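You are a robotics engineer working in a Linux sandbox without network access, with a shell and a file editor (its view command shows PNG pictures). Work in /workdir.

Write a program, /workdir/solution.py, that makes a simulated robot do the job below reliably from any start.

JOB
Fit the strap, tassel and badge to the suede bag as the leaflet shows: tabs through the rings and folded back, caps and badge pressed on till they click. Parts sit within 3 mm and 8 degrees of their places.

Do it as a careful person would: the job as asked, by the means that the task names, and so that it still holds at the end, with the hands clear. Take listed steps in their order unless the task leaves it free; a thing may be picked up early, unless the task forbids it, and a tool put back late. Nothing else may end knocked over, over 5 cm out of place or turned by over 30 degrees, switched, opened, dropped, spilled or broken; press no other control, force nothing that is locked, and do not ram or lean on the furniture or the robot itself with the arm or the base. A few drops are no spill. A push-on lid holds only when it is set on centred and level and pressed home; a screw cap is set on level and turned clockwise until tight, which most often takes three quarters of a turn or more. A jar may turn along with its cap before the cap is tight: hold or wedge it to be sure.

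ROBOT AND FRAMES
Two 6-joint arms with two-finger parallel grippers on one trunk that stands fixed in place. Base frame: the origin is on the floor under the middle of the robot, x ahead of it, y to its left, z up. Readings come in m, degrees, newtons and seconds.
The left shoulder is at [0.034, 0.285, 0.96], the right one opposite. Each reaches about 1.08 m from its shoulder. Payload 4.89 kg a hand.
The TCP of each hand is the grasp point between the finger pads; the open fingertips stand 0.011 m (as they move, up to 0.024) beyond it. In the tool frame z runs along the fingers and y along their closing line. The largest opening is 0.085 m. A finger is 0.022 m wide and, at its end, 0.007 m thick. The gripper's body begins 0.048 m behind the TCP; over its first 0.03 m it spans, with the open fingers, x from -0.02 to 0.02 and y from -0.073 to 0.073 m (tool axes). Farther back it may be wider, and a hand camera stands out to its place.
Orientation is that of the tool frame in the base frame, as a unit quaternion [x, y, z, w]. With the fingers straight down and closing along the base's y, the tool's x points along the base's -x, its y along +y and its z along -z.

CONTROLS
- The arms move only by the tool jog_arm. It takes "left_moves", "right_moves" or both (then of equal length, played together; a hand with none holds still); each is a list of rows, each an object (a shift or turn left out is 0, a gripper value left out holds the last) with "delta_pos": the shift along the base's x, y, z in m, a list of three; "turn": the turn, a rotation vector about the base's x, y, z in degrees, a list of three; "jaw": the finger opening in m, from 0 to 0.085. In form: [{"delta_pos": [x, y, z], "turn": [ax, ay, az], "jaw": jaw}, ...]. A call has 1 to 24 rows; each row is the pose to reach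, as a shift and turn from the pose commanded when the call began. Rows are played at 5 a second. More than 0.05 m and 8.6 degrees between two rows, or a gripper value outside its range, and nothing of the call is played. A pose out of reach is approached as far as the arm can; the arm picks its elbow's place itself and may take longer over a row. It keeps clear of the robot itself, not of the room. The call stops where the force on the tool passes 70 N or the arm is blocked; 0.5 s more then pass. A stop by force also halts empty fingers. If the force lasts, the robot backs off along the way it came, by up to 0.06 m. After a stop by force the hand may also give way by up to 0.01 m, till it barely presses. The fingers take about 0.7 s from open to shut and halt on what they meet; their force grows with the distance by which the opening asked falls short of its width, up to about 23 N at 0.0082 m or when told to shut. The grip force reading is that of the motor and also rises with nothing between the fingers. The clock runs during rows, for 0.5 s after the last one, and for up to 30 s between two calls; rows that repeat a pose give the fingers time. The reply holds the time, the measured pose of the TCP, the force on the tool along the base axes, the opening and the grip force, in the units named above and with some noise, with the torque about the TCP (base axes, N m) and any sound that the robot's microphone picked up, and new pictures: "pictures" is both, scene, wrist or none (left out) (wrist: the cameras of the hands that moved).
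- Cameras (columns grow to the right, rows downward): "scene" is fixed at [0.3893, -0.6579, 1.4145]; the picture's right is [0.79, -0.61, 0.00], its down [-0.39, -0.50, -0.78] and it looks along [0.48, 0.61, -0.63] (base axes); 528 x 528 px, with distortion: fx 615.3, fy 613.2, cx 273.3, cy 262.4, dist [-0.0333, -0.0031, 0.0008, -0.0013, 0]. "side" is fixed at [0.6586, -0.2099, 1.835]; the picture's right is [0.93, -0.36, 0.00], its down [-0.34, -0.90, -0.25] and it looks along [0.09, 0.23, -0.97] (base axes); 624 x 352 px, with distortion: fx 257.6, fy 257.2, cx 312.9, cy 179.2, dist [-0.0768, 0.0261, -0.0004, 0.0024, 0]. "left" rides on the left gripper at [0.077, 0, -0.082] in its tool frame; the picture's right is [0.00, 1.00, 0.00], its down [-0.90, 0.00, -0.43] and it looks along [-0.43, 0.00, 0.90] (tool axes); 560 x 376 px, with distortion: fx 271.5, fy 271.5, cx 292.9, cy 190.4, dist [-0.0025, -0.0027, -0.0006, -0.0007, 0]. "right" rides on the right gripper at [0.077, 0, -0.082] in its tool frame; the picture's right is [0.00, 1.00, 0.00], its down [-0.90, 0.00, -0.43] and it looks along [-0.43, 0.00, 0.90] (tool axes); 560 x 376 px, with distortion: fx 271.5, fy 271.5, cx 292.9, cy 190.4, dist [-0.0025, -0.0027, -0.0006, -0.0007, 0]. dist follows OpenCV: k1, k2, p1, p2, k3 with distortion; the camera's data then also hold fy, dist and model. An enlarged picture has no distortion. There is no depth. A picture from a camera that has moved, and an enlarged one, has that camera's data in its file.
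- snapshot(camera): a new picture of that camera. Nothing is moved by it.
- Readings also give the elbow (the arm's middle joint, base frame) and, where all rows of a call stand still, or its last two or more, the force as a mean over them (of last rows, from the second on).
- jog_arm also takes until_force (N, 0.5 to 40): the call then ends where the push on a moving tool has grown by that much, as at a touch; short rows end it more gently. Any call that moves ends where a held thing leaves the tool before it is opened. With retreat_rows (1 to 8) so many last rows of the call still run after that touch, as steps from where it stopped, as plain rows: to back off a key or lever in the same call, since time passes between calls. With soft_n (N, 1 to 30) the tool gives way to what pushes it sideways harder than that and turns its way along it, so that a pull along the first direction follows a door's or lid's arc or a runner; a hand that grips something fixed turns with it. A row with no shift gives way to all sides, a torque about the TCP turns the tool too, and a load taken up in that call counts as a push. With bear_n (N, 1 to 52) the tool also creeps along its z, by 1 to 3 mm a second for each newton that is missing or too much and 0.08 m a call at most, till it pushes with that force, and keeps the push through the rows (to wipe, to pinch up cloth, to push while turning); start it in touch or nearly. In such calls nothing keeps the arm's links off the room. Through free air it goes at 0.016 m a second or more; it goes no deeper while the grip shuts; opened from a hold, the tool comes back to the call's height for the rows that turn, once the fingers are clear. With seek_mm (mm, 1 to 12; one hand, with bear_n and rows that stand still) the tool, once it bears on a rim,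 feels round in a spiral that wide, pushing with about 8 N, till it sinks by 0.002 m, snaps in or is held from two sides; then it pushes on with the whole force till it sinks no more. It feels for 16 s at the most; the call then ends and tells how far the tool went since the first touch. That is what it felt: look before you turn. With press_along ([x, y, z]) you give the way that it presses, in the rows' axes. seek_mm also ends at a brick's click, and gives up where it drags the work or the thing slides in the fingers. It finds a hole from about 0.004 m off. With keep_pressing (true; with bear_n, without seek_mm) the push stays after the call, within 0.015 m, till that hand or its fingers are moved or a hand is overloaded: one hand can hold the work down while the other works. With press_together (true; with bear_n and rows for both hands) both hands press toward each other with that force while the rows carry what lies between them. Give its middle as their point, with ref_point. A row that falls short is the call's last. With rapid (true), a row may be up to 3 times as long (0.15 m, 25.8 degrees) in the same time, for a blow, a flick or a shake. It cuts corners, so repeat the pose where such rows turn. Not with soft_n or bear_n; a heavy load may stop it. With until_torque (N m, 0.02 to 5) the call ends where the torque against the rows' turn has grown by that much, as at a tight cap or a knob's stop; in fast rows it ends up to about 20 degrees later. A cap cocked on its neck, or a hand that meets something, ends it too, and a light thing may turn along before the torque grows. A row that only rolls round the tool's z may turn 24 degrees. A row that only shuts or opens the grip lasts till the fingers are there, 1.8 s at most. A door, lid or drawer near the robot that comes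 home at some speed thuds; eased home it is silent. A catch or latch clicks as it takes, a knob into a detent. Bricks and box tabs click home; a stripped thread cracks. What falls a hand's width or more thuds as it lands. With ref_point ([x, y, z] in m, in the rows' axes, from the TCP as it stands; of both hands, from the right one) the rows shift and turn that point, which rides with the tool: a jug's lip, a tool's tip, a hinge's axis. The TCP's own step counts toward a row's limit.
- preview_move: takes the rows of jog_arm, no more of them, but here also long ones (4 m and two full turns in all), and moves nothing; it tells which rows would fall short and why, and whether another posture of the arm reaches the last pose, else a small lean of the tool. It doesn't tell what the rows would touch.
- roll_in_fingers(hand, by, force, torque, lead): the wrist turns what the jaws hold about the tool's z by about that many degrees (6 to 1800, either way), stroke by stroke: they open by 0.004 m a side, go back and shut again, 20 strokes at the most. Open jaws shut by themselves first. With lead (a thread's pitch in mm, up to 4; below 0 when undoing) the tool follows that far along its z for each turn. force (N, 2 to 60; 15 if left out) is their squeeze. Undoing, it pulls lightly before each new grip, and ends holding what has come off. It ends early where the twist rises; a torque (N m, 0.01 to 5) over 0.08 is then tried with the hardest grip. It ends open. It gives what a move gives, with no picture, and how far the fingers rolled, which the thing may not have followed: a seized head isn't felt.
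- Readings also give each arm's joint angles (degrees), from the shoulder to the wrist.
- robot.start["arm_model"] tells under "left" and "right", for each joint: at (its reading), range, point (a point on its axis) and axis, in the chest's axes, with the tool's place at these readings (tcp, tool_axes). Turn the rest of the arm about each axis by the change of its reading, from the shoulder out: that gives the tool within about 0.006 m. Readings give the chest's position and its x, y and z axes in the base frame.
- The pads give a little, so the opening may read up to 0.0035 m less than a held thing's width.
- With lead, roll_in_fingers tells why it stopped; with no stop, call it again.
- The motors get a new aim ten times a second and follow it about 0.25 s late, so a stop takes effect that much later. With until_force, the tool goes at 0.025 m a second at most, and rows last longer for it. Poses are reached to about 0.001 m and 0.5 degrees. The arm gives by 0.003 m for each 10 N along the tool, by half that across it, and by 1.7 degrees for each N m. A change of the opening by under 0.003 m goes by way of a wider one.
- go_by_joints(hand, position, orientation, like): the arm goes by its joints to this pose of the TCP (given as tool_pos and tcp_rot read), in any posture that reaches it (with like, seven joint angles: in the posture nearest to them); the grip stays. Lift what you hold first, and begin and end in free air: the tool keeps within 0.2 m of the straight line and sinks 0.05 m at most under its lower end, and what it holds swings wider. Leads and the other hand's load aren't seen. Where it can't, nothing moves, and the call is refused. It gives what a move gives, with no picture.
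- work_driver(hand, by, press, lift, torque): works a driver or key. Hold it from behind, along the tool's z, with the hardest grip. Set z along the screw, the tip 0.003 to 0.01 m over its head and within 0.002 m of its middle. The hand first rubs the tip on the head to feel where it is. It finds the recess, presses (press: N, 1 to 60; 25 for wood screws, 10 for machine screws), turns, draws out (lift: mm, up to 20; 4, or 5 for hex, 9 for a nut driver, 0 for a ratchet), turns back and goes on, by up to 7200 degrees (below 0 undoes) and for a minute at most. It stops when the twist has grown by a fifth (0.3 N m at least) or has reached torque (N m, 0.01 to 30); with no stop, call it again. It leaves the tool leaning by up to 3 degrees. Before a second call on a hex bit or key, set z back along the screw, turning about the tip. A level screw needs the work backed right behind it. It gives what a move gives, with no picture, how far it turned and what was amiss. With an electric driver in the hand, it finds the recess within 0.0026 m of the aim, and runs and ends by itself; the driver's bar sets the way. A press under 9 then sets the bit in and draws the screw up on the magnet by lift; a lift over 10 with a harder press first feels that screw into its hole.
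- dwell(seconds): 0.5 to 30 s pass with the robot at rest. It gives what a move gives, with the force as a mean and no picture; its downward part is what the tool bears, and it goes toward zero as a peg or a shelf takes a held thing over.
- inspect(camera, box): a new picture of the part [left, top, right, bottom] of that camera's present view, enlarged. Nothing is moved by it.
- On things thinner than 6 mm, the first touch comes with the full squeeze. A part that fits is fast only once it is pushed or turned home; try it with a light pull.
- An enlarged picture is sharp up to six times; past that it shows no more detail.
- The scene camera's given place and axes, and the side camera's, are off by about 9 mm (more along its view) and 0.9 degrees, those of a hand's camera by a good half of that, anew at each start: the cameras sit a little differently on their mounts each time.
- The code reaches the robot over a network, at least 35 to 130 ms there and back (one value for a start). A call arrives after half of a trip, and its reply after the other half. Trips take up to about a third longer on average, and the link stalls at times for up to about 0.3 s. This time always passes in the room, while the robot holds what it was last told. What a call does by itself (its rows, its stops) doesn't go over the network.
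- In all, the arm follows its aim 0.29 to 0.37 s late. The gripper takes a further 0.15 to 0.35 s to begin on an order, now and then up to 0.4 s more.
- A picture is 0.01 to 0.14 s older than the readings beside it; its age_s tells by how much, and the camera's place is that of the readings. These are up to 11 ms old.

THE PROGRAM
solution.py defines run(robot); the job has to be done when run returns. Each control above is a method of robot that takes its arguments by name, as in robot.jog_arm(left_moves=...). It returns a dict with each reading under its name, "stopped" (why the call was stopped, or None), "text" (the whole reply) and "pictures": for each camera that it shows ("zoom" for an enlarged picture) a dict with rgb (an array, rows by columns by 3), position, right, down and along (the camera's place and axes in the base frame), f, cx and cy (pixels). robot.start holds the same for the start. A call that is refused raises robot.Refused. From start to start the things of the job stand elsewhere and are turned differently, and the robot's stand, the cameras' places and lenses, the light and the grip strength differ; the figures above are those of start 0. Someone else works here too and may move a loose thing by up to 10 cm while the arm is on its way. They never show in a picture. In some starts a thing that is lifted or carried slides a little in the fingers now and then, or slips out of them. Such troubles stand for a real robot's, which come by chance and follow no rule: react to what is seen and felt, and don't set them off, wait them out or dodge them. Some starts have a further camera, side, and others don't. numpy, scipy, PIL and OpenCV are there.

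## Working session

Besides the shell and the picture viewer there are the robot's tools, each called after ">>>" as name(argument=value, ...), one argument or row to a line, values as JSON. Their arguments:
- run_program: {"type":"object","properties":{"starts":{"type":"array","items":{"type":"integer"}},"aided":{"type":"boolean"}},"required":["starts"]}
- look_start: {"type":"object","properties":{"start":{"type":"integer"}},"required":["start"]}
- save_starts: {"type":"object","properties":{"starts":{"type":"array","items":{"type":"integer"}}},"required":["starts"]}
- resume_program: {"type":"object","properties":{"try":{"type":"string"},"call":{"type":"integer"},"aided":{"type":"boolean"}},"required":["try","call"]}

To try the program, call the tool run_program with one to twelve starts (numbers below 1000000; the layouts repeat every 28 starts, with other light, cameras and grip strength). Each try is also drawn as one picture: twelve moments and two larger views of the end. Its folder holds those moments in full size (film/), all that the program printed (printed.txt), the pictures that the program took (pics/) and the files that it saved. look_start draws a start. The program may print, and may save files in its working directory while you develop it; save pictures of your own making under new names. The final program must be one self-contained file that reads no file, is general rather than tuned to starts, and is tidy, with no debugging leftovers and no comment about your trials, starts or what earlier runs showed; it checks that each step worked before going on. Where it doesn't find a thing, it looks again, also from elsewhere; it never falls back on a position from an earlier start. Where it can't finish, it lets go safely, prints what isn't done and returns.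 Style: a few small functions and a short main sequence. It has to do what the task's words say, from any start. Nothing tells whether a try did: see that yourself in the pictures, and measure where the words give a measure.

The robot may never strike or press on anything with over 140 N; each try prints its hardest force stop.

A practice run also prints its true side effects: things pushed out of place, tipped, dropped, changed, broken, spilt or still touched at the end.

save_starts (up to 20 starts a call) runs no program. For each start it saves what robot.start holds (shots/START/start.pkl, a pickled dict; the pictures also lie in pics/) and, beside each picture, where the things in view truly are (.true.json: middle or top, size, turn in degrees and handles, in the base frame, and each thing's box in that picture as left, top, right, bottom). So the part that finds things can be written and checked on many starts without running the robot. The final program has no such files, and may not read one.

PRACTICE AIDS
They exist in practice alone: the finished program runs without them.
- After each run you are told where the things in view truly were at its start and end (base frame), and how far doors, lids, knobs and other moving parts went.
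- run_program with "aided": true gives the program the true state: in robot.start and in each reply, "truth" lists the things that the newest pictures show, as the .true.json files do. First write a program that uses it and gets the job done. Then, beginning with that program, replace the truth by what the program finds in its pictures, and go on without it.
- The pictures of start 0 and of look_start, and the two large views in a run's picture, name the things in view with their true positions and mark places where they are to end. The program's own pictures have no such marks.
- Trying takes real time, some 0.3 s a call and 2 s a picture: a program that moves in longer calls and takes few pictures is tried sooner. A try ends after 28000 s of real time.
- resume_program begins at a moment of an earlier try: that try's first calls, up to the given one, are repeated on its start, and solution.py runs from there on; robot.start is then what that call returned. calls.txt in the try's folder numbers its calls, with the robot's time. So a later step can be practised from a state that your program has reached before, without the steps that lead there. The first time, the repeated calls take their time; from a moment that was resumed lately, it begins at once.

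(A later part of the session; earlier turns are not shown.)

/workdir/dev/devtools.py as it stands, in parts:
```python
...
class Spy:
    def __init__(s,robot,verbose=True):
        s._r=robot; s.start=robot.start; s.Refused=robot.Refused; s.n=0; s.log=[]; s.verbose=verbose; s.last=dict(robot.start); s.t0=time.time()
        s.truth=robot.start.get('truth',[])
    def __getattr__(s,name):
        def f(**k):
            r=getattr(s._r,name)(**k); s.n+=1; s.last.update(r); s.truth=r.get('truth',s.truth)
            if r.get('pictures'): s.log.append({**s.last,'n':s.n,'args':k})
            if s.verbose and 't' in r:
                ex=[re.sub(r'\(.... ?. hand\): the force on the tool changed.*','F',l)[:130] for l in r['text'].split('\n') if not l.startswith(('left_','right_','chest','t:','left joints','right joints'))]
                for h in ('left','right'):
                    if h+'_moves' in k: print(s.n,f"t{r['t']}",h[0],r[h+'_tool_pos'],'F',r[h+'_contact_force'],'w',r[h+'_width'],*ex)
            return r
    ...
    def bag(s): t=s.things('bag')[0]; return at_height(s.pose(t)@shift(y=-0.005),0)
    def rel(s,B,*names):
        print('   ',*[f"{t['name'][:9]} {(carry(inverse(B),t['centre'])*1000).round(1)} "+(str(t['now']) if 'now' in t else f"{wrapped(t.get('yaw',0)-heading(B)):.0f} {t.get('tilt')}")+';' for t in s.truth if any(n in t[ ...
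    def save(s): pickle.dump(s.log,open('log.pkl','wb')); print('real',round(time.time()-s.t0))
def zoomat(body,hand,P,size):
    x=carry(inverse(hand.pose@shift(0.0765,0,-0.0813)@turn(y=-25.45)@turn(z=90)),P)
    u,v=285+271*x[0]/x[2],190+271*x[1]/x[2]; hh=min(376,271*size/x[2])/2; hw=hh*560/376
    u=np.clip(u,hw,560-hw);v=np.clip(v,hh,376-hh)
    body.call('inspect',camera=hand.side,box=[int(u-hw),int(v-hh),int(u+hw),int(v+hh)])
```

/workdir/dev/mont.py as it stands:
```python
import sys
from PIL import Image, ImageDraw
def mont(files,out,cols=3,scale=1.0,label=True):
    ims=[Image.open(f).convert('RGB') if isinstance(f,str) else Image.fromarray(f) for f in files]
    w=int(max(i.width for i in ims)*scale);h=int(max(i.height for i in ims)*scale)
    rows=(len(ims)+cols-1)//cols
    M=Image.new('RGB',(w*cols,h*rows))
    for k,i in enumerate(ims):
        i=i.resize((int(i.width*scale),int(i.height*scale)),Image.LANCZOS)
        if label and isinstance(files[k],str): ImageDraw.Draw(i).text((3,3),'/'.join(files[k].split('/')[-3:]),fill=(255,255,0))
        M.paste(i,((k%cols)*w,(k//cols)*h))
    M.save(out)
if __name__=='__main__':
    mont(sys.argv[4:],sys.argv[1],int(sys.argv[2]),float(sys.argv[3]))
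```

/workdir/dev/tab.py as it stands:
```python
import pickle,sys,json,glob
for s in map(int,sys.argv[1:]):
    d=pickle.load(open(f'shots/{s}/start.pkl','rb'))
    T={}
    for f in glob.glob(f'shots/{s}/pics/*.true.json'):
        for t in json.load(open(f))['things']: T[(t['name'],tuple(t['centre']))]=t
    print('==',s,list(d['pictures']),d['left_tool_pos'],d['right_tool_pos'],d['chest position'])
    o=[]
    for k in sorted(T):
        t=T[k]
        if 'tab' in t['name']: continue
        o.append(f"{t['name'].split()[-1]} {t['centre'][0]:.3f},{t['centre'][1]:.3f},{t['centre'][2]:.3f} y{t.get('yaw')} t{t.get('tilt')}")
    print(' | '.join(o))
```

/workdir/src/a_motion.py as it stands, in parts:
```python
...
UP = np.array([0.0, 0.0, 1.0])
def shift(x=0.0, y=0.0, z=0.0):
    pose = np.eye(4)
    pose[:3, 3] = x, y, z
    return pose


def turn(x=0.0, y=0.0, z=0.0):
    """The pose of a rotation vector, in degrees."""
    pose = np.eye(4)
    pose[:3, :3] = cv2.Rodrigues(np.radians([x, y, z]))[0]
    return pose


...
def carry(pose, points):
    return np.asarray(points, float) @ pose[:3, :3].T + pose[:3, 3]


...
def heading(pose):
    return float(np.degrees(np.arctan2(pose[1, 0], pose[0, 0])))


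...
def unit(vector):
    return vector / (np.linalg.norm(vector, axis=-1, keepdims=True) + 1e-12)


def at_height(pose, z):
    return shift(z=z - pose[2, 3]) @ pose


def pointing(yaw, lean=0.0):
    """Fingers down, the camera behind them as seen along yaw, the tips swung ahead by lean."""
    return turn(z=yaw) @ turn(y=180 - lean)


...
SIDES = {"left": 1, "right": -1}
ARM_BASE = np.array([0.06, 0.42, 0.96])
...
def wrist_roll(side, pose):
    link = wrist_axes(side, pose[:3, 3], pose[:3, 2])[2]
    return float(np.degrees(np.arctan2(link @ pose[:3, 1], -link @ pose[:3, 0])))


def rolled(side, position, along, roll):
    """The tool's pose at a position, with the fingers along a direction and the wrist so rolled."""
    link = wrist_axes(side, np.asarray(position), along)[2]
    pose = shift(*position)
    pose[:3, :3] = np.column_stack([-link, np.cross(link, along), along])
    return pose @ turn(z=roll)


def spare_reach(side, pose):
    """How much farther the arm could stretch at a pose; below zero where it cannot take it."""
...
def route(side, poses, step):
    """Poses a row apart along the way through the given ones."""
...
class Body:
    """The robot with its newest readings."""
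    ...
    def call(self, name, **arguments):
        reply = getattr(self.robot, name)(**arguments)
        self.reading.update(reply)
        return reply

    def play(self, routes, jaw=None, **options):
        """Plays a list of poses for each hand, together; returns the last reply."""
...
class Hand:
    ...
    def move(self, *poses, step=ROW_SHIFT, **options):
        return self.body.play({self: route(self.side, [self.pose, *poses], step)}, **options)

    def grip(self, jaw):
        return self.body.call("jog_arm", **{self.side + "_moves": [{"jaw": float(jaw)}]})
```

View /workdir/start0/pics/000_scene.png

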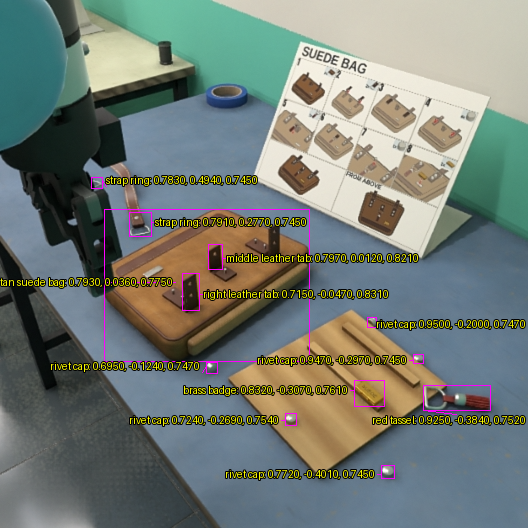

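```bash
cd /workdir && cat dev/e6.py dev/e7.py && ls v runs/003_start0 runs/003_start0/pics | head -150 && python dev/tab.py 0 1 2 3 4 5 6 7 8 9 10 11 12 13
```

```text
up=lambda p,z: shift(z=z)@p
def testA(s,b,B):
    c=B[:3,3]
    def P(h,a,z):
        sg=SIDES[h.side]; tip=carry(shift(*c)@turn(z=a),[0.10*sg,0.119*sg,z])
        return shift(*tip)@pointing(a,20 if sg>0 else 0)@shift(z=-0.024)
    b.play({h:route(h.side,[h.pose,P(h,18,0.9),P(h,18,0.775)],0.04) for h in b.hands},jaw=0)
    for a0,a1 in((18,-20),(-20,-55)):
        b.play({h:[P(h,a,0.775) for a in np.linspace(a0,a1,10)[1:]] for h in b.hands},pictures='scene'); s.rel(B,'bag')
    b.play({h:route(h.side,[h.pose,P(h,-50,0.775),P(h,-50,0.9)],0.04) for h in b.hands}); s.rel(B,'bag')
def testB(s,b,B):
    h=b.left; snap=lambda c='left': b.call('snapshot',camera=c)
    G=shift(0,0.03,0.83)@pointing(90); B2=shift(0.75,0,0)
    h.move(up(B@G,0.08),B@G,jaw=0.04); h.grip(0); h.move(B2@G,step=0.015); s.rel(B2,'bag','tab'); h.grip(0.045); h.move(up(B2@G,0.12)); snap(); B=s.bag(); print(B[:3,3],heading(B))
    G=shift(0,0.016,0.021)@pointing(90)
    rings=sorted([t for t in s.start['truth'] if 'ring' in t['name']],key=lambda t:-t['centre'][0])
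    for t,x in zip(rings,(0.09,-0.09)):
        T=s.pose(t)@G; Q=B@shift(x,0.103,0.801)@G
        h.move(at_height(T,0.92),up(T,0.02)); h.move(T); h.grip(0)
        h.move(at_height(T,0.91),shift(y=-0.005)@up(Q,0.08)); snap(); s.rel(B,'ring','tab')
        h.move(shift(y=-0.005)@up(Q,0.02),up(Q,0.008)); h.move(up(Q,0.001)); s.rel(B,'ring'); h.grip(0.045); h.move(up(Q,0.1)); snap(); s.rel(B,'ring','tab')
    h.move(shift(0.72,0.2,1.0)@pointing(0)); snap(); h.move(shift(0.6,0.35,1.05)@pointing(0)); snap('scene')
    h=b.right
    F=lambda y,z,x: B@shift(x,y,z+0.024)@pointing(90)
    for x in (-0.09,0.09):
        h.move(at_height(h.pose,max(0.92,h.pose[2,3])),F(0.095,0.88,x),F(0.095,0.84,x),jaw=0.009)
        for y,z in ((0.075,0.838),(0.062,0.83),(0.052,0.822)):
            h.move(F(y,z,x),step=0.01); s.rel(B,'ring','tab')
        h.move(F(0.044,0.798,x),until_force=10,step=0.005); s.rel(B,'ring','tab')
        h.move(F(0.1,0.88,x)); snap('right'); s.rel(B,'ring','tab')
    h.move(shift(0.6,-0.25,1.05)@pointing(0)); snap('scene');s.rel(B,'ring','tab')
def run(robot):
    s=Spy(robot); b=Body(s); B=s.bag()
    try: {-171:testA}.get(round(heading(B)),testB)(s,b,B)
    finally: s.save(); print(' '*2000)
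up=lambda p,z: shift(z=z)@p
def hang(s,b,B):
    h=b.left; G=shift(0,0.016,0.021)@pointing(90); W=np.eye(4)
    T=s.pose(s.things('ring')[1])@G
    h.move(up(T,0.03),jaw=0.045); h.move(T); h.grip(0)
    H=shift(0.68,0.42,1.31)@pointing(90)
    h.move(at_height(H,1.0)); h.move(at_height(H,1.2)); s.rel(W,'ring');h.move(at_height(H,1.26),step=0.02); s.rel(W,'ring');h.move(H,step=0.02); s.rel(W,'ring')
    for i in range(8): b.call('dwell',seconds=0.5); print(s.last['t'],end=''); s.rel(W,'ring')
    b.right.move(shift(0.55,-0.15,1.05)@turn(z=90)@turn(y=-60)@pointing(180)); b.call('inspect',camera='right',box=[0,0,560,376])
    for y,z in((0.42,1.28),(0.40,1.25),(0.36,1.2),(0.2,0.95)):
        h.move(shift(0.68,y,z)@pointing(90)); s.rel(W,'ring'); b.call('inspect',camera='right',box=[0,0,560,376])
def seat(s,b,B):
    h=b.left; G=shift(0,0.016,0.021)@pointing(90);snap=lambda c='left': b.call('snapshot',camera=c)
    b.right.move(shift(0.6,-0.25,1.0)@pointing(0))
    Q=B@shift(-0.09,0.095,0.801)@G
    h.move(up(Q,0.08),up(Q,0.01),jaw=0.05); h.move(Q); h.grip(0); snap(); s.rel(B,'ring','left l')
    h.move(shift(y=0.008)@Q); s.rel(B,'ring','left l','bag'); h.grip(0.04);s.rel(B,'ring','left l')
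    F=lambda y,z,x=-0.09: B@shift(x,y,z+0.024)@pointing(90)
    h.move(up(Q,0.04)); h.move(F(0.044,0.835),F(0.044,0.82),jaw=0.009); h.move(F(0.044,0.798),until_force=10,step=0.005); s.rel(B,'ring','left l')
    h.move(F(0.1,0.86)); zoomat(b,h,carry(B,[-0.09,0.09,0.8]),0.1);s.rel(B,'ring','left l')
    b.call('dwell',seconds=3);s.rel(B,'ring','left l')
    h.move(B@shift(-0.13,0.08,0.85)@pointing(0,40),jaw=0.06);zoomat(b,h,carry(B,[-0.09,0.09,0.8]),0.06)
def press(s,b,B):
    h=b.right; F=lambda x,y,z: B@shift(x,y,z+0.024)@pointing(90)
    h.move(up(h.pose,0.05))
    for x,y in((0,0.053),(0.09,0.033),(0.09,0.055)):
        h.move(F(x,y,0.84),F(x,y,0.819),jaw=0)
        for f in (4,8,12,16,20,30):
            r=h.move(F(x,y,0.80),until_force=f,step=0.001); print(f,[t['centre'][2] for t in s.things('cap')])
            if 'snap' in r['text']: break
        h.move(F(x,y,0.84))
def run(robot):
    s=Spy(robot); b=Body(s); B=s.bag()
    try: {-171:hang,-1:seat,-5:press}[round(heading(B))](s,b,B)
    finally: s.save()
runs/003_start0:
calls.txt
film
film.png
log.pkl
pics
printed.txt
solution.py

runs/003_start0/pics:
000_left.json
000_left.png
000_right.json
000_right.png
000_scene.json
000_scene.png
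000_side.json
000_side.png
002_right.json
002_right.png
003_zoom.json
003_zoom.png
006_right.json
006_right.png
007_zoom.json
007_zoom.png
009_right.json
009_right.png
010_zoom.json
010_zoom.png
013_right.json
013_right.png
014_zoom.json
014_zoom.png
016_right.json
016_right.png
017_zoom.json
017_zoom.png
020_right.json
020_right.png
021_zoom.json
021_zoom.png
023_right.json
023_right.png
025_right.json
025_right.png
026_zoom.json
026_zoom.png
029_right.json
029_right.png
030_zoom.json
030_zoom.png
031_zoom.json
031_zoom.png
033_right.json
033_right.png
034_zoom.json
034_zoom.png
036_left.json
036_left.png
039_left.json
039_left.png
040_zoom.json
040_zoom.png
042_left.json
042_left.png
043_zoom.json
043_zoom.png

v:
a.png
b.png
c.png
== 0 ['scene', 'right', 'left', 'side'] [0.5263, 0.1925, 1.0959] [0.5178, -0.2147, 1.0906] [0.0, -0.0, 0.96]
badge 0.832,-0.307,0.761 y-91.0 t0 | tassel 0.925,-0.384,0.752 y-135.0 t9 | cap 0.695,-0.124,0.747 y-175.0 t87 | cap 0.724,-0.269,0.754 y6.0 t0 | cap 0.772,-0.401,0.745 y-120.0 t0 | cap 0.947,-0.297,0.745 y-61.0 t0 | cap 0.950,-0.200,0.747 y-92.0 t85 | ring 0.783,0.494,0.745 y6.0 t0 | ring 0.791,0.277,0.745 y-19.0 t0 | bag 0.793,0.036,0.775 y-171.0 t0
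== 1 ['scene', 'right', 'left', 'side'] [0.543, 0.1396, 1.0265] [0.6113, -0.3326, 1.0071] [0.0001, -0.0001, 0.96]
badge 0.780,-0.370,0.761 y-90.0 t0 | strap 0.761,0.226,0.757 yNone tNone | tassel 0.626,-0.216,0.751 y21.0 t20 | board 0.768,-0.320,0.749 y-90.0 t0 | cap 0.698,-0.246,0.754 y-86.0 t0 | cap 0.725,-0.418,0.754 y-171.0 t0 | cap 0.814,-0.251,0.754 y-20.0 t0 | cap 0.891,-0.215,0.747 y163.0 t87 | cap 0.907,-0.324,0.745 y97.0 t0 | ring 0.677,0.345,0.745 y-179.0 t0 | ring 0.763,0.272,0.745 y-153.0 t0 | bag 0.767,0.021,0.775 y-81.0 t0
== 2 ['scene', 'right', 'left', 'side'] [0.6349, 0.196, 1.0301] [0.5646, -0.4076, 1.0117] [-0.0002, 0.0, 0.96]
badge 0.739,-0.459,0.761 y-106.0 t0 | strap 0.740,0.402,0.749 yNone tNone | tassel 0.668,-0.437,0.756 y49.0 t0 | board 0.742,-0.407,0.749 y-106.0 t0 | cap 0.733,-0.246,0.745 y-85.0 t0 | cap 0.778,-0.510,0.754 y15.0 t0 | cap 0.783,-0.456,0.754 y107.0 t180 | cap 0.797,-0.361,0.754 y49.0 t0 | cap 0.826,-0.246,0.745 y40.0 t0 | ring 0.698,0.322,0.745 y19.0 t0 | ring 0.793,0.219,0.745 y-5.0 t0 | bag 0.747,-0.043,0.775 y-100.0 t0
== 3 ['scene', 'right', 'left', 'side'] [0.5167, 0.2174, 1.1046] [0.6914, -0.3355, 0.9998] [-0.0, 0.0001, 0.9601]
badge 0.773,-0.265,0.761 y-77.0 t0 | strap 0.681,0.373,0.751 yNone tNone | tassel 0.678,-0.215,0.756 y-65.0 t0 | board 0.750,-0.219,0.749 y-77.0 t0 | cap 0.843,-0.383,0.745 y-112.0 t0 | cap 0.858,-0.246,0.754 y8.0 t0 | cap 0.889,-0.155,0.747 y94.0 t85 | cap 0.892,-0.393,0.745 y-174.0 t0 | cap 0.917,-0.115,0.745 y73.0 t0 | ring 0.593,0.197,0.745 y-4.0 t0 | ring 0.618,0.411,0.745 y-66.0 t0 | bag 0.796,0.072,0.775 y-180.0 t0
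== 4 ['scene', 'right', 'left', 'side'] [0.62, 0.2854, 1.0363] [0.5263, -0.192, 1.108] [0.0, -0.0, 0.9599]
badge 0.805,-0.318,0.761 y-91.0 t0 | strap 0.767,0.452,0.754 yNone tNone | tassel 0.747,-0.113,0.747 y-133.0 t0 | cap 0.756,-0.386,0.745 y-146.0 t0 | cap 0.911,-0.059,0.745 y171.0 t0 | cap 0.925,-0.173,0.745 y19.0 t0 | cap 0.961,-0.252,0.745 y80.0 t0 | cap 0.997,-0.236,0.745 y-175.0 t0 | ring 0.663,0.403,0.756 y120.0 t98 | ring 0.811,0.607,0.745 y141.0 t0 | bag 0.774,0.112,0.775 y1.0 t0
== 5 ['scene', 'right', 'left', 'side'] [0.5959, 0.0855, 1.005] [0.6548, -0.3494, 1.0786] [0.0001, -0.0, 0.96]
badge 0.758,-0.356,0.761 y-95.0 t0 | strap 0.757,0.364,0.750 yNone tNone | tassel 0.976,-0.292,0.747 y63.0 t0 | board 0.751,-0.305,0.749 y-95.0 t0 | cap 0.608,-0.167,0.745 y-147.0 t0 | cap 0.741,-0.436,0.745 y59.0 t0 | cap 0.741,-0.174,0.747 y179.0 t87 | cap 0.801,-0.350,0.754 y-5.0 t0 | cap 0.836,-0.398,0.754 y-47.0 t0 | ring 0.629,0.322,0.745 y-33.0 t0 | ring 0.682,0.239,0.745 y-67.0 t0 | bag 0.859,0.032,0.775 y-16.0 t0
== 6 ['scene', 'right', 'left', 'side'] [0.6109, 0.0646, 1.0028] [0.5396, -0.4472, 1.0362] [0.0002, -0.0002, 0.9602]
badge 0.811,-0.581,0.761 y-77.0 t0 | strap 0.745,0.192,0.757 yNone tNone | tassel 0.724,-0.584,0.756 y59.0 t0 | board 0.788,-0.535,0.749 y-77.0 t0 | cap 0.597,-0.319,0.745 y-115.0 t0 | cap 0.745,-0.467,0.754 y71.0 t0 | cap 0.807,-0.440,0.754 y-160.0 t0 | cap 0.856,-0.383,0.747 y-166.0 t85 | cap 0.924,-0.550,0.745 y152.0 t0 | ring 0.713,0.077,0.745 y74.0 t0 | ring 0.830,0.244,0.745 y-102.0 t0 | bag 0.866,-0.186,0.775 y-64.0 t0
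== 7 ['scene', 'right', 'left', 'side'] [0.6395, 0.1435, 1.0115] [0.6716, -0.3166, 1.079] [-0.0, -0.0, 0.9599]
badge 0.798,-0.465,0.761 y-99.0 t0 | strap 0.643,0.303,0.766 yNone tNone | tassel 0.671,-0.134,0.747 y-161.0 t0 | board 0.795,-0.414,0.749 y-99.0 t0 | cap 0.744,-0.247,0.745 y-30.0 t0 | cap 0.745,-0.145,0.745 y176.0 t0 | cap 0.851,-0.369,0.754 y97.0 t0 | cap 0.970,-0.278,0.745 y150.0 t0 | cap 0.998,-0.400,0.745 y59.0 t0 | ring 0.686,0.378,0.745 y9.0 t0 | ring 0.764,0.318,0.745 y122.0 t0 | bag 0.900,-0.088,0.775 y94.0 t0
== 8 ['scene', 'right', 'left', 'side'] [0.682, 0.3126, 1.0673] [0.6581, -0.3092, 1.0893] [0.0, 0.0001, 0.9601]
badge 0.756,-0.234,0.761 y-82.0 t0 | strap 0.691,0.293,0.760 yNone tNone | tassel 0.652,-0.214,0.756 y108.0 t0 | board 0.737,-0.186,0.749 y-82.0 t0 | cap 0.695,-0.285,0.754 y-67.0 t0 | cap 0.852,-0.171,0.754 y109.0 t0 | cap 0.881,-0.357,0.745 y-46.0 t0 | cap 0.894,-0.103,0.745 y-77.0 t0 | cap 0.923,-0.151,0.745 y-171.0 t0 | ring 0.661,0.300,0.745 y-166.0 t0 | ring 0.750,0.505,0.745 y159.0 t0 | bag 0.851,0.073,0.775 y178.0 t0
== 9 ['scene', 'right', 'left', 'side'] [0.5457, 0.1279, 1.0231] [0.6205, -0.3892, 1.0472] [0.0, -0.0, 0.9599]
badge 0.825,-0.489,0.761 y-81.0 t0 | strap 0.594,0.273,0.657 yNone tNone | tassel 0.723,-0.536,0.756 y-112.0 t0 | board 0.805,-0.441,0.749 y-81.0 t0 | cap 0.683,-0.422,0.754 y-62.0 t0 | cap 0.694,-0.303,0.745 y96.0 t0 | cap 0.822,-0.299,0.745 y-156.0 t0 | cap 0.852,-0.368,0.754 y-175.0 t0 | cap 0.967,-0.335,0.745 y140.0 t0 | ring 0.649,0.312,0.746 y-73.0 t180 | ring 0.676,0.252,0.745 y84.0 t0 | bag 0.858,-0.072,0.775 y-151.0 t0
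== 10 ['scene', 'right', 'left', 'side'] [0.5538, 0.085, 1.0256] [0.6884, -0.3787, 1.0179] [0.0001, -0.0, 0.96]
badge 0.761,-0.459,0.761 y-91.0 t0 | strap 0.778,0.148,0.758 yNone tNone | tassel 0.633,-0.485,0.758 y76.0 t35 | board 0.750,-0.409,0.749 y-91.0 t0 | cap 0.824,-0.278,0.745 y-102.0 t0 | cap 0.858,-0.546,0.745 y155.0 t0 | cap 0.865,-0.505,0.754 y-115.0 t0 | cap 0.905,-0.325,0.745 y-65.0 t0 | cap 0.924,-0.262,0.745 y-114.0 t0 | ring 0.709,0.167,0.745 y171.0 t0 | ring 0.718,0.325,0.745 y-139.0 t0 | bag 0.766,-0.098,0.775 y-90.0 t0
== 11 ['scene', 'right', 'left', 'side'] [0.5371, 0.1599, 1.0616] [0.654, -0.3511, 1.0269] [-0.0001, 0.0002, 0.96]
badge 0.847,-0.287,0.761 y-72.0 t0 | tassel 0.768,-0.235,0.756 y76.0 t0 | board 0.821,-0.243,0.749 y-72.0 t0 | cap 0.603,-0.001,0.745 y45.0 t0 | cap 0.878,-0.415,0.745 y16.0 t0 | cap 0.894,-0.129,0.754 y-136.0 t0 | cap 0.900,-0.035,0.745 y177.0 t0 | cap 1.003,-0.259,0.745 y64.0 t0 | ring 0.679,0.372,0.749 y45.0 t17 | ring 0.753,0.432,0.745 y-5.0 t0 | bag 0.744,0.077,0.775 y-90.0 t0
== 12 ['scene', 'right', 'left', 'side'] [0.5653, 0.1925, 1.0916] [0.5966, -0.3202, 1.0806] [-0.0, -0.0001, 0.9599]
badge 0.733,-0.367,0.761 y-88.0 t0 | tassel 0.865,-0.317,0.753 y-89.0 t8 | board 0.720,-0.318,0.749 y-88.0 t0 | cap 0.641,-0.318,0.754 y-14.0 t0 | cap 0.695,-0.289,0.754 y33.0 t0 | cap 0.747,-0.209,0.747 y-158.0 t85 | cap 0.779,-0.409,0.754 y143.0 t0 | cap 0.814,-0.435,0.745 y-97.0 t180 | ring 0.695,0.254,0.745 y-101.0 t0 | ring 0.788,0.459,0.745 y-117.0 t0 | bag 0.838,-0.017,0.775 y106.0 t0
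== 13 ['scene', 'right', 'left', 'side'] [0.5585, 0.0484, 1.0961] [0.5867, -0.4043, 1.0888] [0.0, -0.0, 0.9598]
badge 0.780,-0.570,0.761 y-90.0 t0 | strap 0.780,0.147,0.749 yNone tNone | tassel 0.613,-0.495,0.747 y-143.0 t0 | board 0.768,-0.520,0.749 y-90.0 t0 | cap 0.631,-0.570,0.745 y-67.0 t180 | cap 0.749,-0.453,0.754 y-9.0 t0 | cap 0.770,-0.665,0.745 y-9.0 t0 | cap 0.843,-0.385,0.745 y152.0 t0 | cap 0.915,-0.530,0.745 y-114.0 t0 | ring 0.630,0.175,0.756 y17.0 t103 | ring 0.744,0.265,0.745 y-111.0 t0 | bag 0.779,-0.132,0.775 y-5.0 t0
```

```bash
cd /workdir && python dev/mont.py v/a.png 3 1.0 runs/003_start0/pics/0{03,07,10,14,17,21,26,30,31}_zoom.png && python dev/mont.py v/b.png 3 1.0 runs/003_start0/pics/0{34,40,43}_zoom.png runs/003_start0/pics/0{02,06,23}_right.png runs/003_start0/pics/0{36,39,42}_left.png; ls runs/002_start0/pics
```

```text
000_left.json
000_left.png
000_right.json
000_right.png
000_scene.json
000_scene.png
000_side.json
000_side.png
001_zoom.json
001_zoom.png
002_zoom.json
002_zoom.png
003_zoom.json
003_zoom.png
004_zoom.json
004_zoom.png
005_zoom.json
005_zoom.png
006_zoom.json
006_zoom.png
007_zoom.json
007_zoom.png
008_zoom.json
008_zoom.png
009_zoom.json
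009_zoom.png
```

View /workdir/v/a.png

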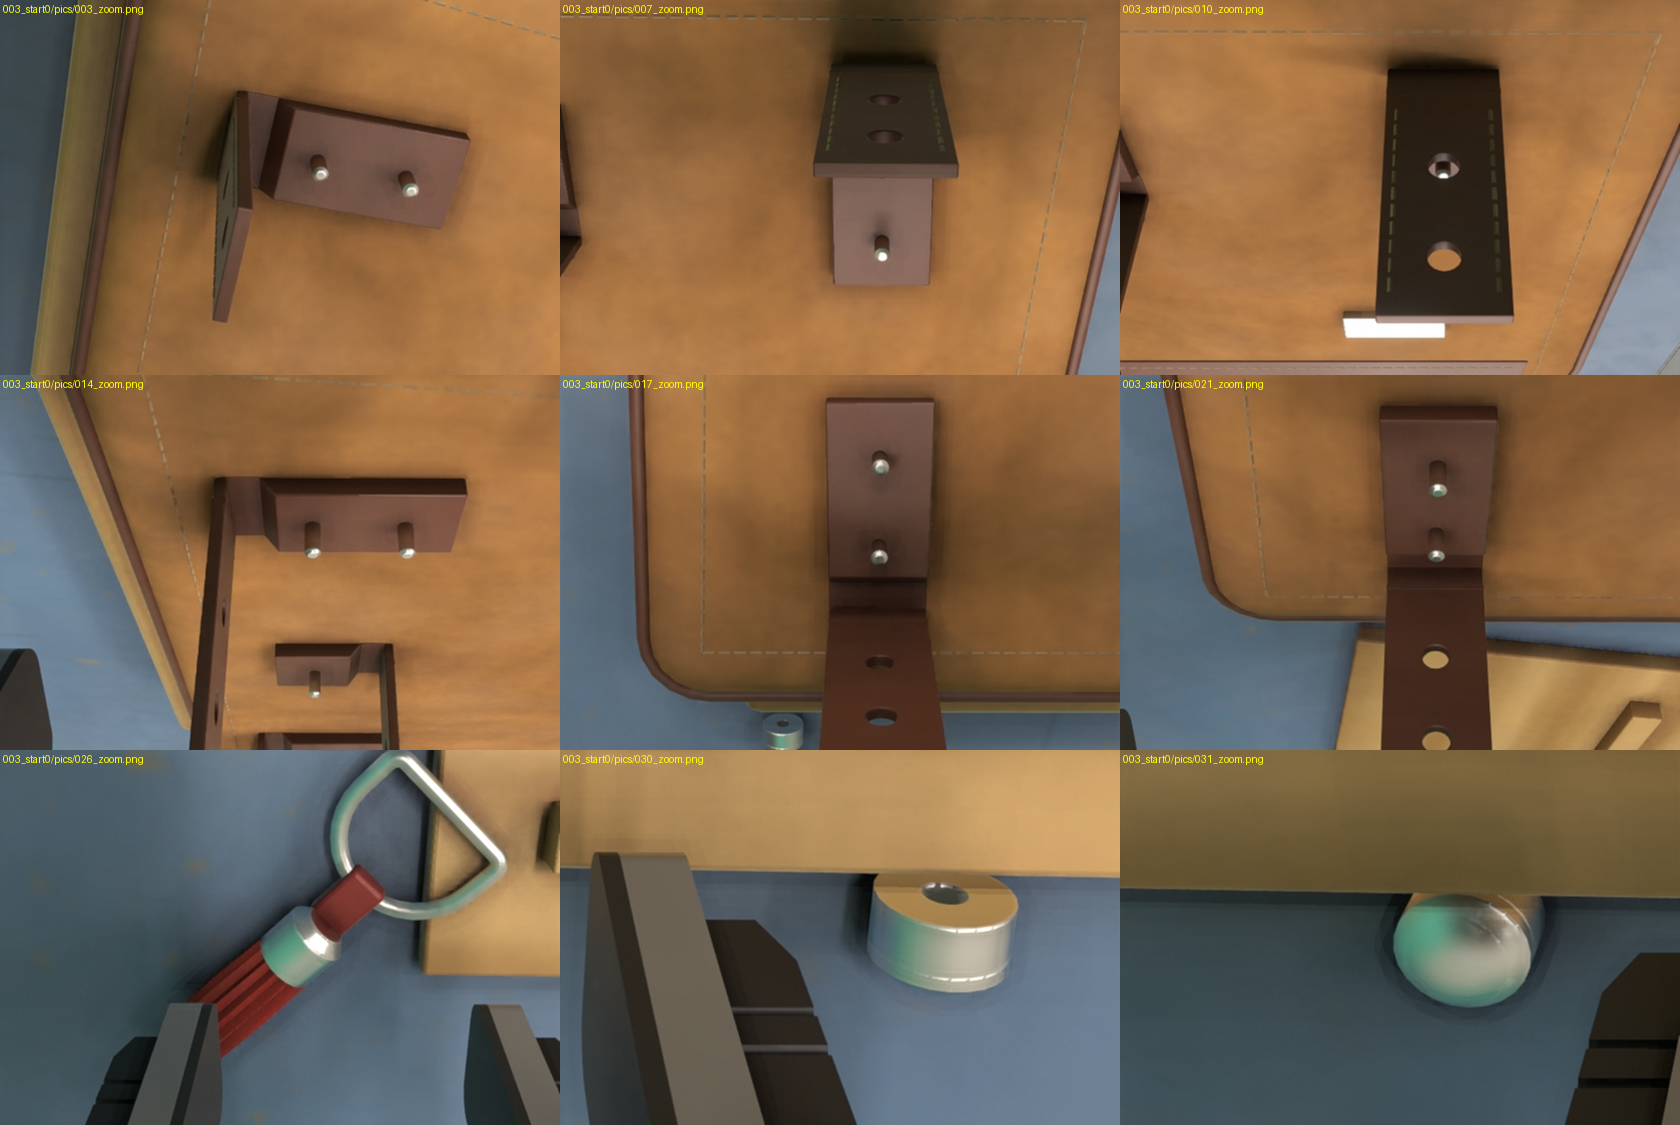

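View /workdir/v/b.png

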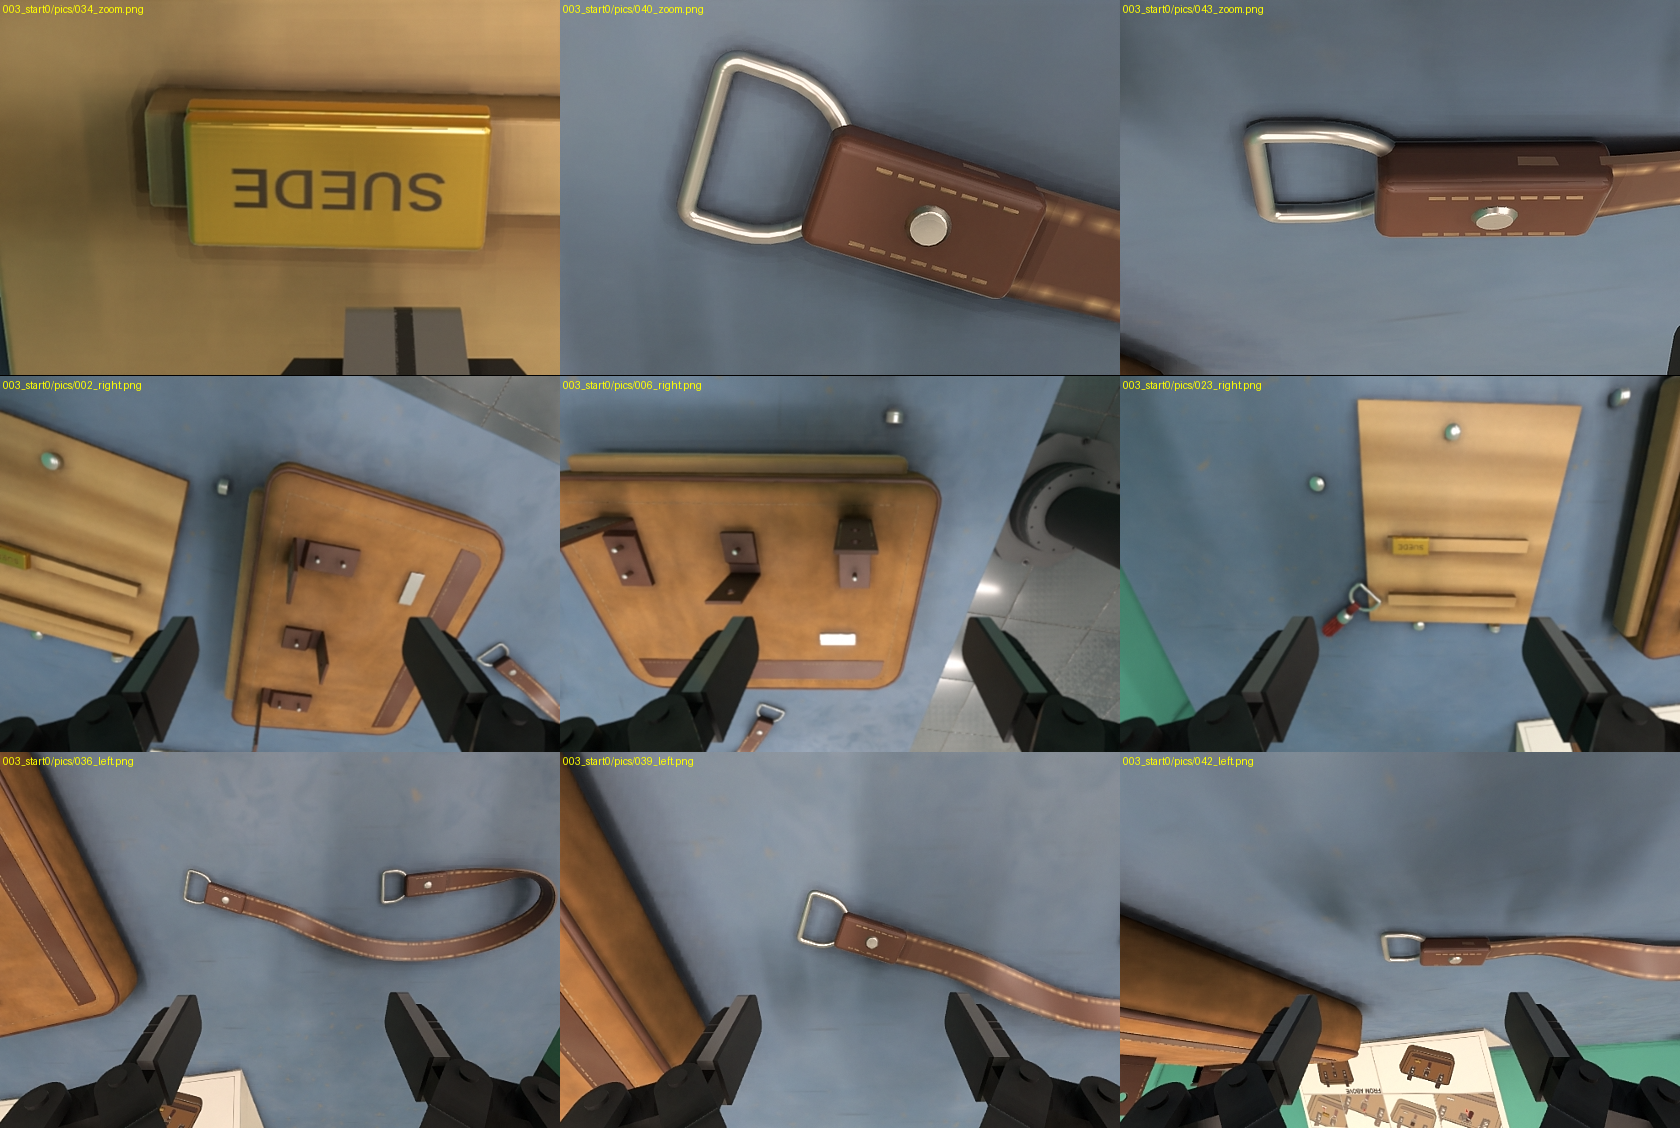

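```bash
cd /workdir && python dev/mont.py v/a.png 3 1.0 runs/002_start0/pics/00{1,2,3,4,5,6}_zoom.png; cat runs/002_start0/calls.txt | cut -c1-150; cat start0/pics/000_scene.true.json 2>/dev/null | head -c 3000; cat shots/0/pics/*scene.true.json | head -c 3500
```

```text
1 0.1 s inspect
2 0.1 s inspect
3 0.2 s inspect
4 0.2 s inspect
5 0.3 s inspect
6 0.3 s inspect
7 0.4 s inspect
8 0.5 s inspect
9 0.6 s inspect
{"time_s": 0.0, "things": [{"name": "tan suede bag", "centre": [0.793, 0.036, 0.775], "size": [0.31, 0.229, 0.07], "yaw": -171.0, "tilt": 0, "foot_top_z": [0.74, 0.809], "box": [104, 209, 309, 361]}, {"name": "red tassel", "centre": [0.925, -0.384, 0.752], "size": [0.04, 0.087, 0.016], "yaw": -135.0, "tilt": 9, "foot_top_z": [0.737, 0.768], "box": [423, 385, 490, 410]}, {"name": "strap ring", "centre": [0.783, 0.494, 0.745], "size": [0.04, 0.068, 0.012], "yaw": 6.0, "tilt": 0, "foot_top_z": [0.739, 0.751], "box": [91, 177, 102, 188]}, {"name": "strap ring", "centre": [0.791, 0.277, 0.745], "size": [0.04, 0.068, 0.012], "yaw": -19.0, "tilt": 0, "foot_top_z": [0.739, 0.751], "box": [129, 212, 151, 236]}, {"name": "rivet cap", "centre": [0.724, -0.269, 0.754], "size": [0.014, 0.014, 0.01], "yaw": 6.0, "tilt": 0, "foot_top_z": [0.749, 0.759], "box": [285, 413, 296, 425]}, {"name": "rivet cap", "centre": [0.772, -0.401, 0.745], "size": [0.014, 0.014, 0.01], "yaw": -120.0, "tilt": 0, "foot_top_z": [0.74, 0.75], "box": [381, 465, 394, 478]}, {"name": "rivet cap", "centre": [0.95, -0.2, 0.747], "size": [0.014, 0.014, 0.01], "yaw": -92.0, "tilt": 85, "foot_top_z": [0.737, 0.756], "box": [367, 317, 376, 327]}, {"name": "rivet cap", "centre": [0.947, -0.297, 0.745], "size": [0.014, 0.014, 0.01], "yaw": -61.0, "tilt": 0, "foot_top_z": [0.74, 0.75], "box": [413, 354, 423, 363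]}, {"name": "rivet cap", "centre": [0.695, -0.124, 0.747], "size": [0.014, 0.014, 0.01], "yaw": -175.0, "tilt": 87, "foot_top_z": [0.737, 0.756], "box": [206, 362, 217, 373]}, {"name": "brass badge", "centre": [0.832, -0.307, 0.761], "size": [0.038, 0.018, 0.007], "yaw": -91.0, "tilt": 0, "foot_top_z": [0.758, 0.765], "box": [354, 380, 384, 406]}, {"name": "right leather tab", "centre": [0.715, -0.047, 0.831], "moves": "turns", "axis": [-0.99, -0.15, 0.0], "pivot": [0.715, -0.047, 0.803], "now": 0.0, "shut_open": [90.0, 0.0], "box": [182, 273, 199, 310]}, {"name": "middle leather tab", "centre": [0.797, 0.012, 0.821], "moves": "turns", "axis": [0.99, 0.15, 0.0], "pivot": [0.797, 0.012, 0.803], "now": -0.0, "shut_open": [90.0, 0.0], "box": [208, 244, 222, 269]}]}
```

View /workdir/v/a.png

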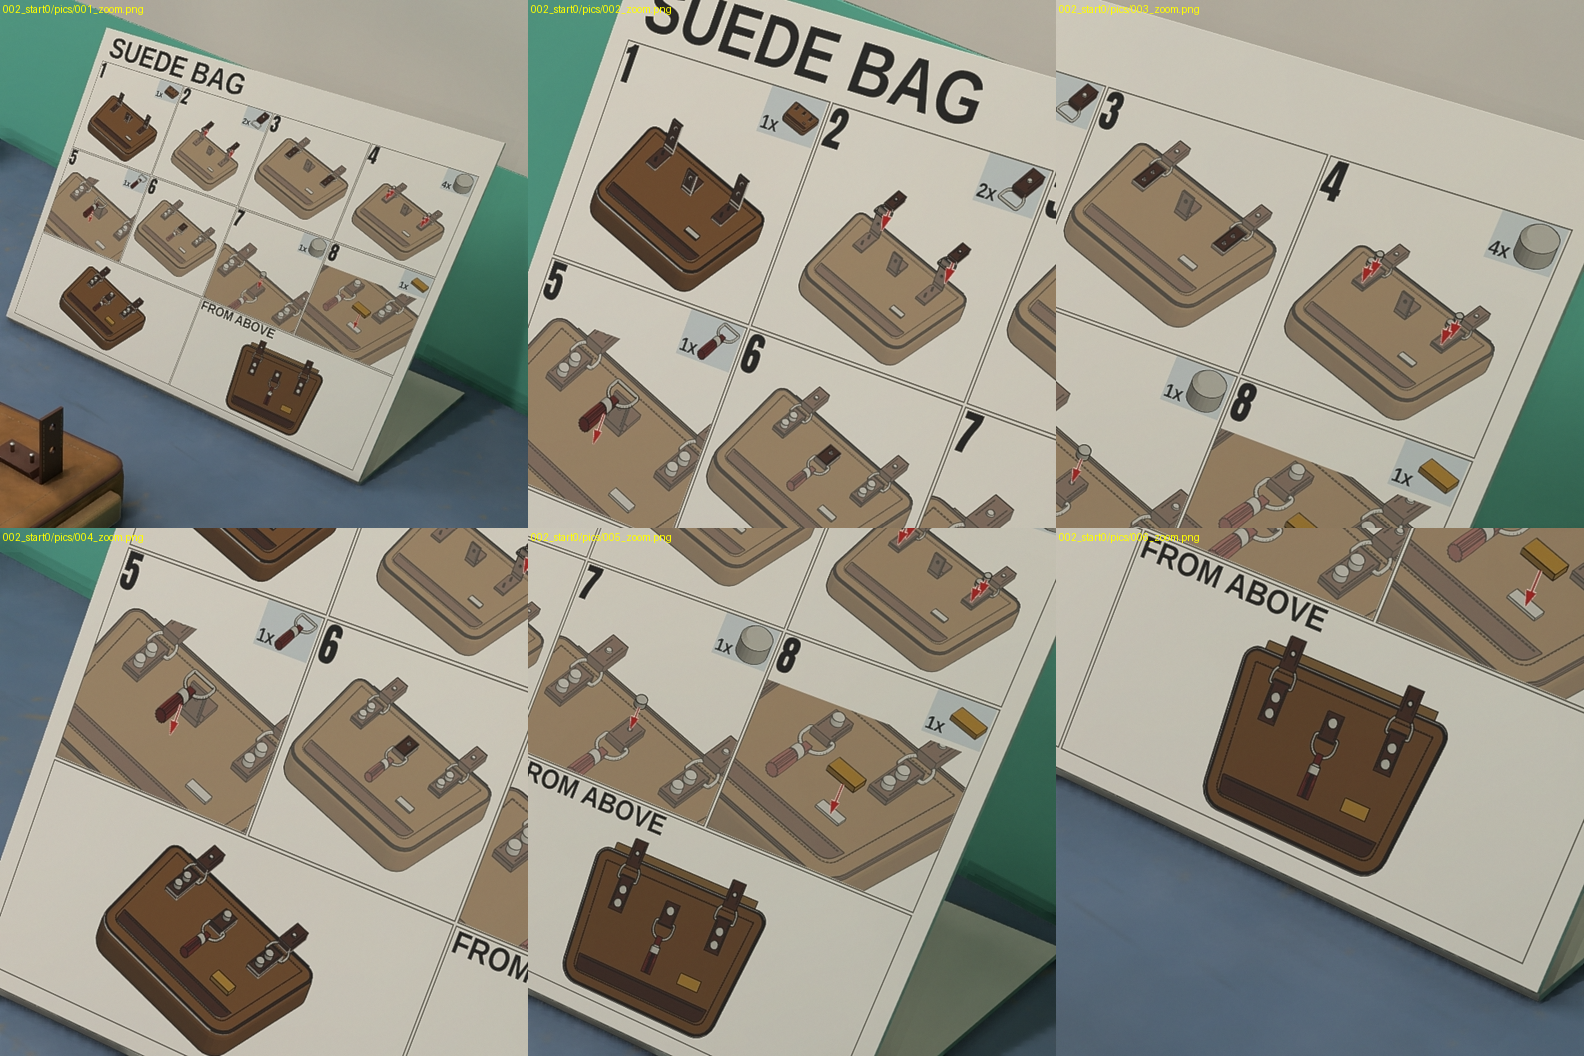

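```bash
cd /workdir && python - <<'E'
import re
s=open('dev/devtools.py').read()
s=s.replace("if r.get('pictures'): s.log.append({**s.last,'n':s.n,'args':k})",
"if r.get('pictures'): s.log.append({**s.last,'n':s.n,'args':k,'tag':s.tag,'pictures':{c:{a:v for a,v in p.items() if a!='rgb'} for c,p in r['pictures'].items()}})")
s=s.replace("s.truth=robot.start.get('truth',[])","s.truth=robot.start.get('truth',[]); s.tag=''")
open('dev/devtools.py','w').write(s)
E
cat > dev/e8.py <<'E'
up=lambda p,z: shift(z=z)@p
def reaching(side,point,roll,back,least=0):
    d=unit((np.array(point)-ARM_BASE*(1,SIDES[side],1))*(1,1,0))
    for lean in range(least,50,5):
        along=d*np.sin(np.radians(lean))-UP*np.cos(np.radians(lean))
        pose=rolled(side,np.array(point)-back*along,along,roll)
        if spare_reach(side,pose)>0.015 and spare_reach(side,at_height(pose,max(pose[2,3],0.92)))>0.005: break
    return pose
HOME={k:shift(0.68,0.28*v,1.12)@pointing(0) for k,v in SIDES.items()}
def survey(s,b,tag):
    b.play({h:route(h.side,[h.pose,HOME[h.side]],0.046) for h in b.hands},jaw=0.085)
    s.tag=tag
    for h in b.hands:
        b.call('inspect',camera=h.side,box=[0,0,560,376])
def run(robot):
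    s=Spy(robot,False); b=Body(s); B=s.bag()
    try:
        survey(s,b,'survey0')
        goal=shift(0.76,max(B[1,3],0.0)+0.03,0); c=[]
        for h in b.hands:
            for yaw in (0,180):
                for lean in (0,15,-15,30,-30):
                    G=shift(0,0.03,0.818)@pointing(yaw,lean)@shift(z=-0.017)
                    way=[shift(*((1-t)*B[:3,3]+t*goal[:3,3]))@turn(z=(1-t)*heading(B))@G for t in np.linspace(0,1,24)]
                    r=[wrist_roll(h.side,w) for w in way]
                    sp=min(spare_reach(h.side,w) for w in way+[up(way[0],0.07)])
                    if sp>0.005 and np.abs(np.diff(r)).max()<50: c.append((abs(lean)-sp,h,way))
        _,h,way=min(c,key=lambda c:c[0])
        h.move(up(way[0],0.07),jaw=0.03); s.tag='tab'; b.call('inspect',camera=h.side,box=[0,0,560,376])
        h.move(way[0]); h.grip(0); s.verbose=True
        h.move(up(way[0],0.008)); b.play({h:[up(w,0.008) for w in way[:12]]}); print(b.reading[h.side+'_ft_torque']); b.play({h:[up(w,0.008) for w in way[12:]]}); s.verbose=False; h.move(way[-1]); h.grip(0.03); h.move(up(way[-1],0.08))
        survey(s,b,'survey1'); print(round(heading(B))); s.rel(goal,'bag','mid'); B=s.bag()
        s.tag='tile'
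        for h in b.hands:
            for box in ([0,0,300,260],[260,0,560,260]): b.call('inspect',camera=h.side,box=box)
        b.call('snapshot',camera='scene'); T=list(s.truth)
        for h in b.hands:
            s.tag='cal'
            for roll,lean in ((-120,0),(0,20),(120,0)):
                h.move(reaching(h.side,carry(B,[0,0.02,0.8]),roll,0.14,lean)); b.call('inspect',camera=h.side,box=[0,0,560,376])
            for t in T:
                if any(n in t['name'] for n in (('ring',) if h.side=='left' else ('cap','tassel','badge'))):
                    s.tag=(t['name'],t['centre']); big='cap' not in t['name']
                    P=reaching(h.side,t['centre'],0,0.10); h.move(at_height(h.pose,max(0.92,h.pose[2,3])),at_height(P,0.92),P,jaw=0.06); zoomat(b,h,t['centre'],0.12 if big else 0.06)
                    if big or t['tilt']: h.move(reaching(h.side,t['centre'],90*SIDES[h.side],0.10)); zoomat(b,h,t['centre'],0.12 if big else 0.06)
            h.move(at_height(h.pose,0.92),HOME[h.side])
    except Exception as e: print('ERR',repr(e))
    finally: s.save(); print(s.last['t'])
E
cat src/a_motion.py dev/devtools.py dev/e8.py > solution.py
```

```text
(no output)
```

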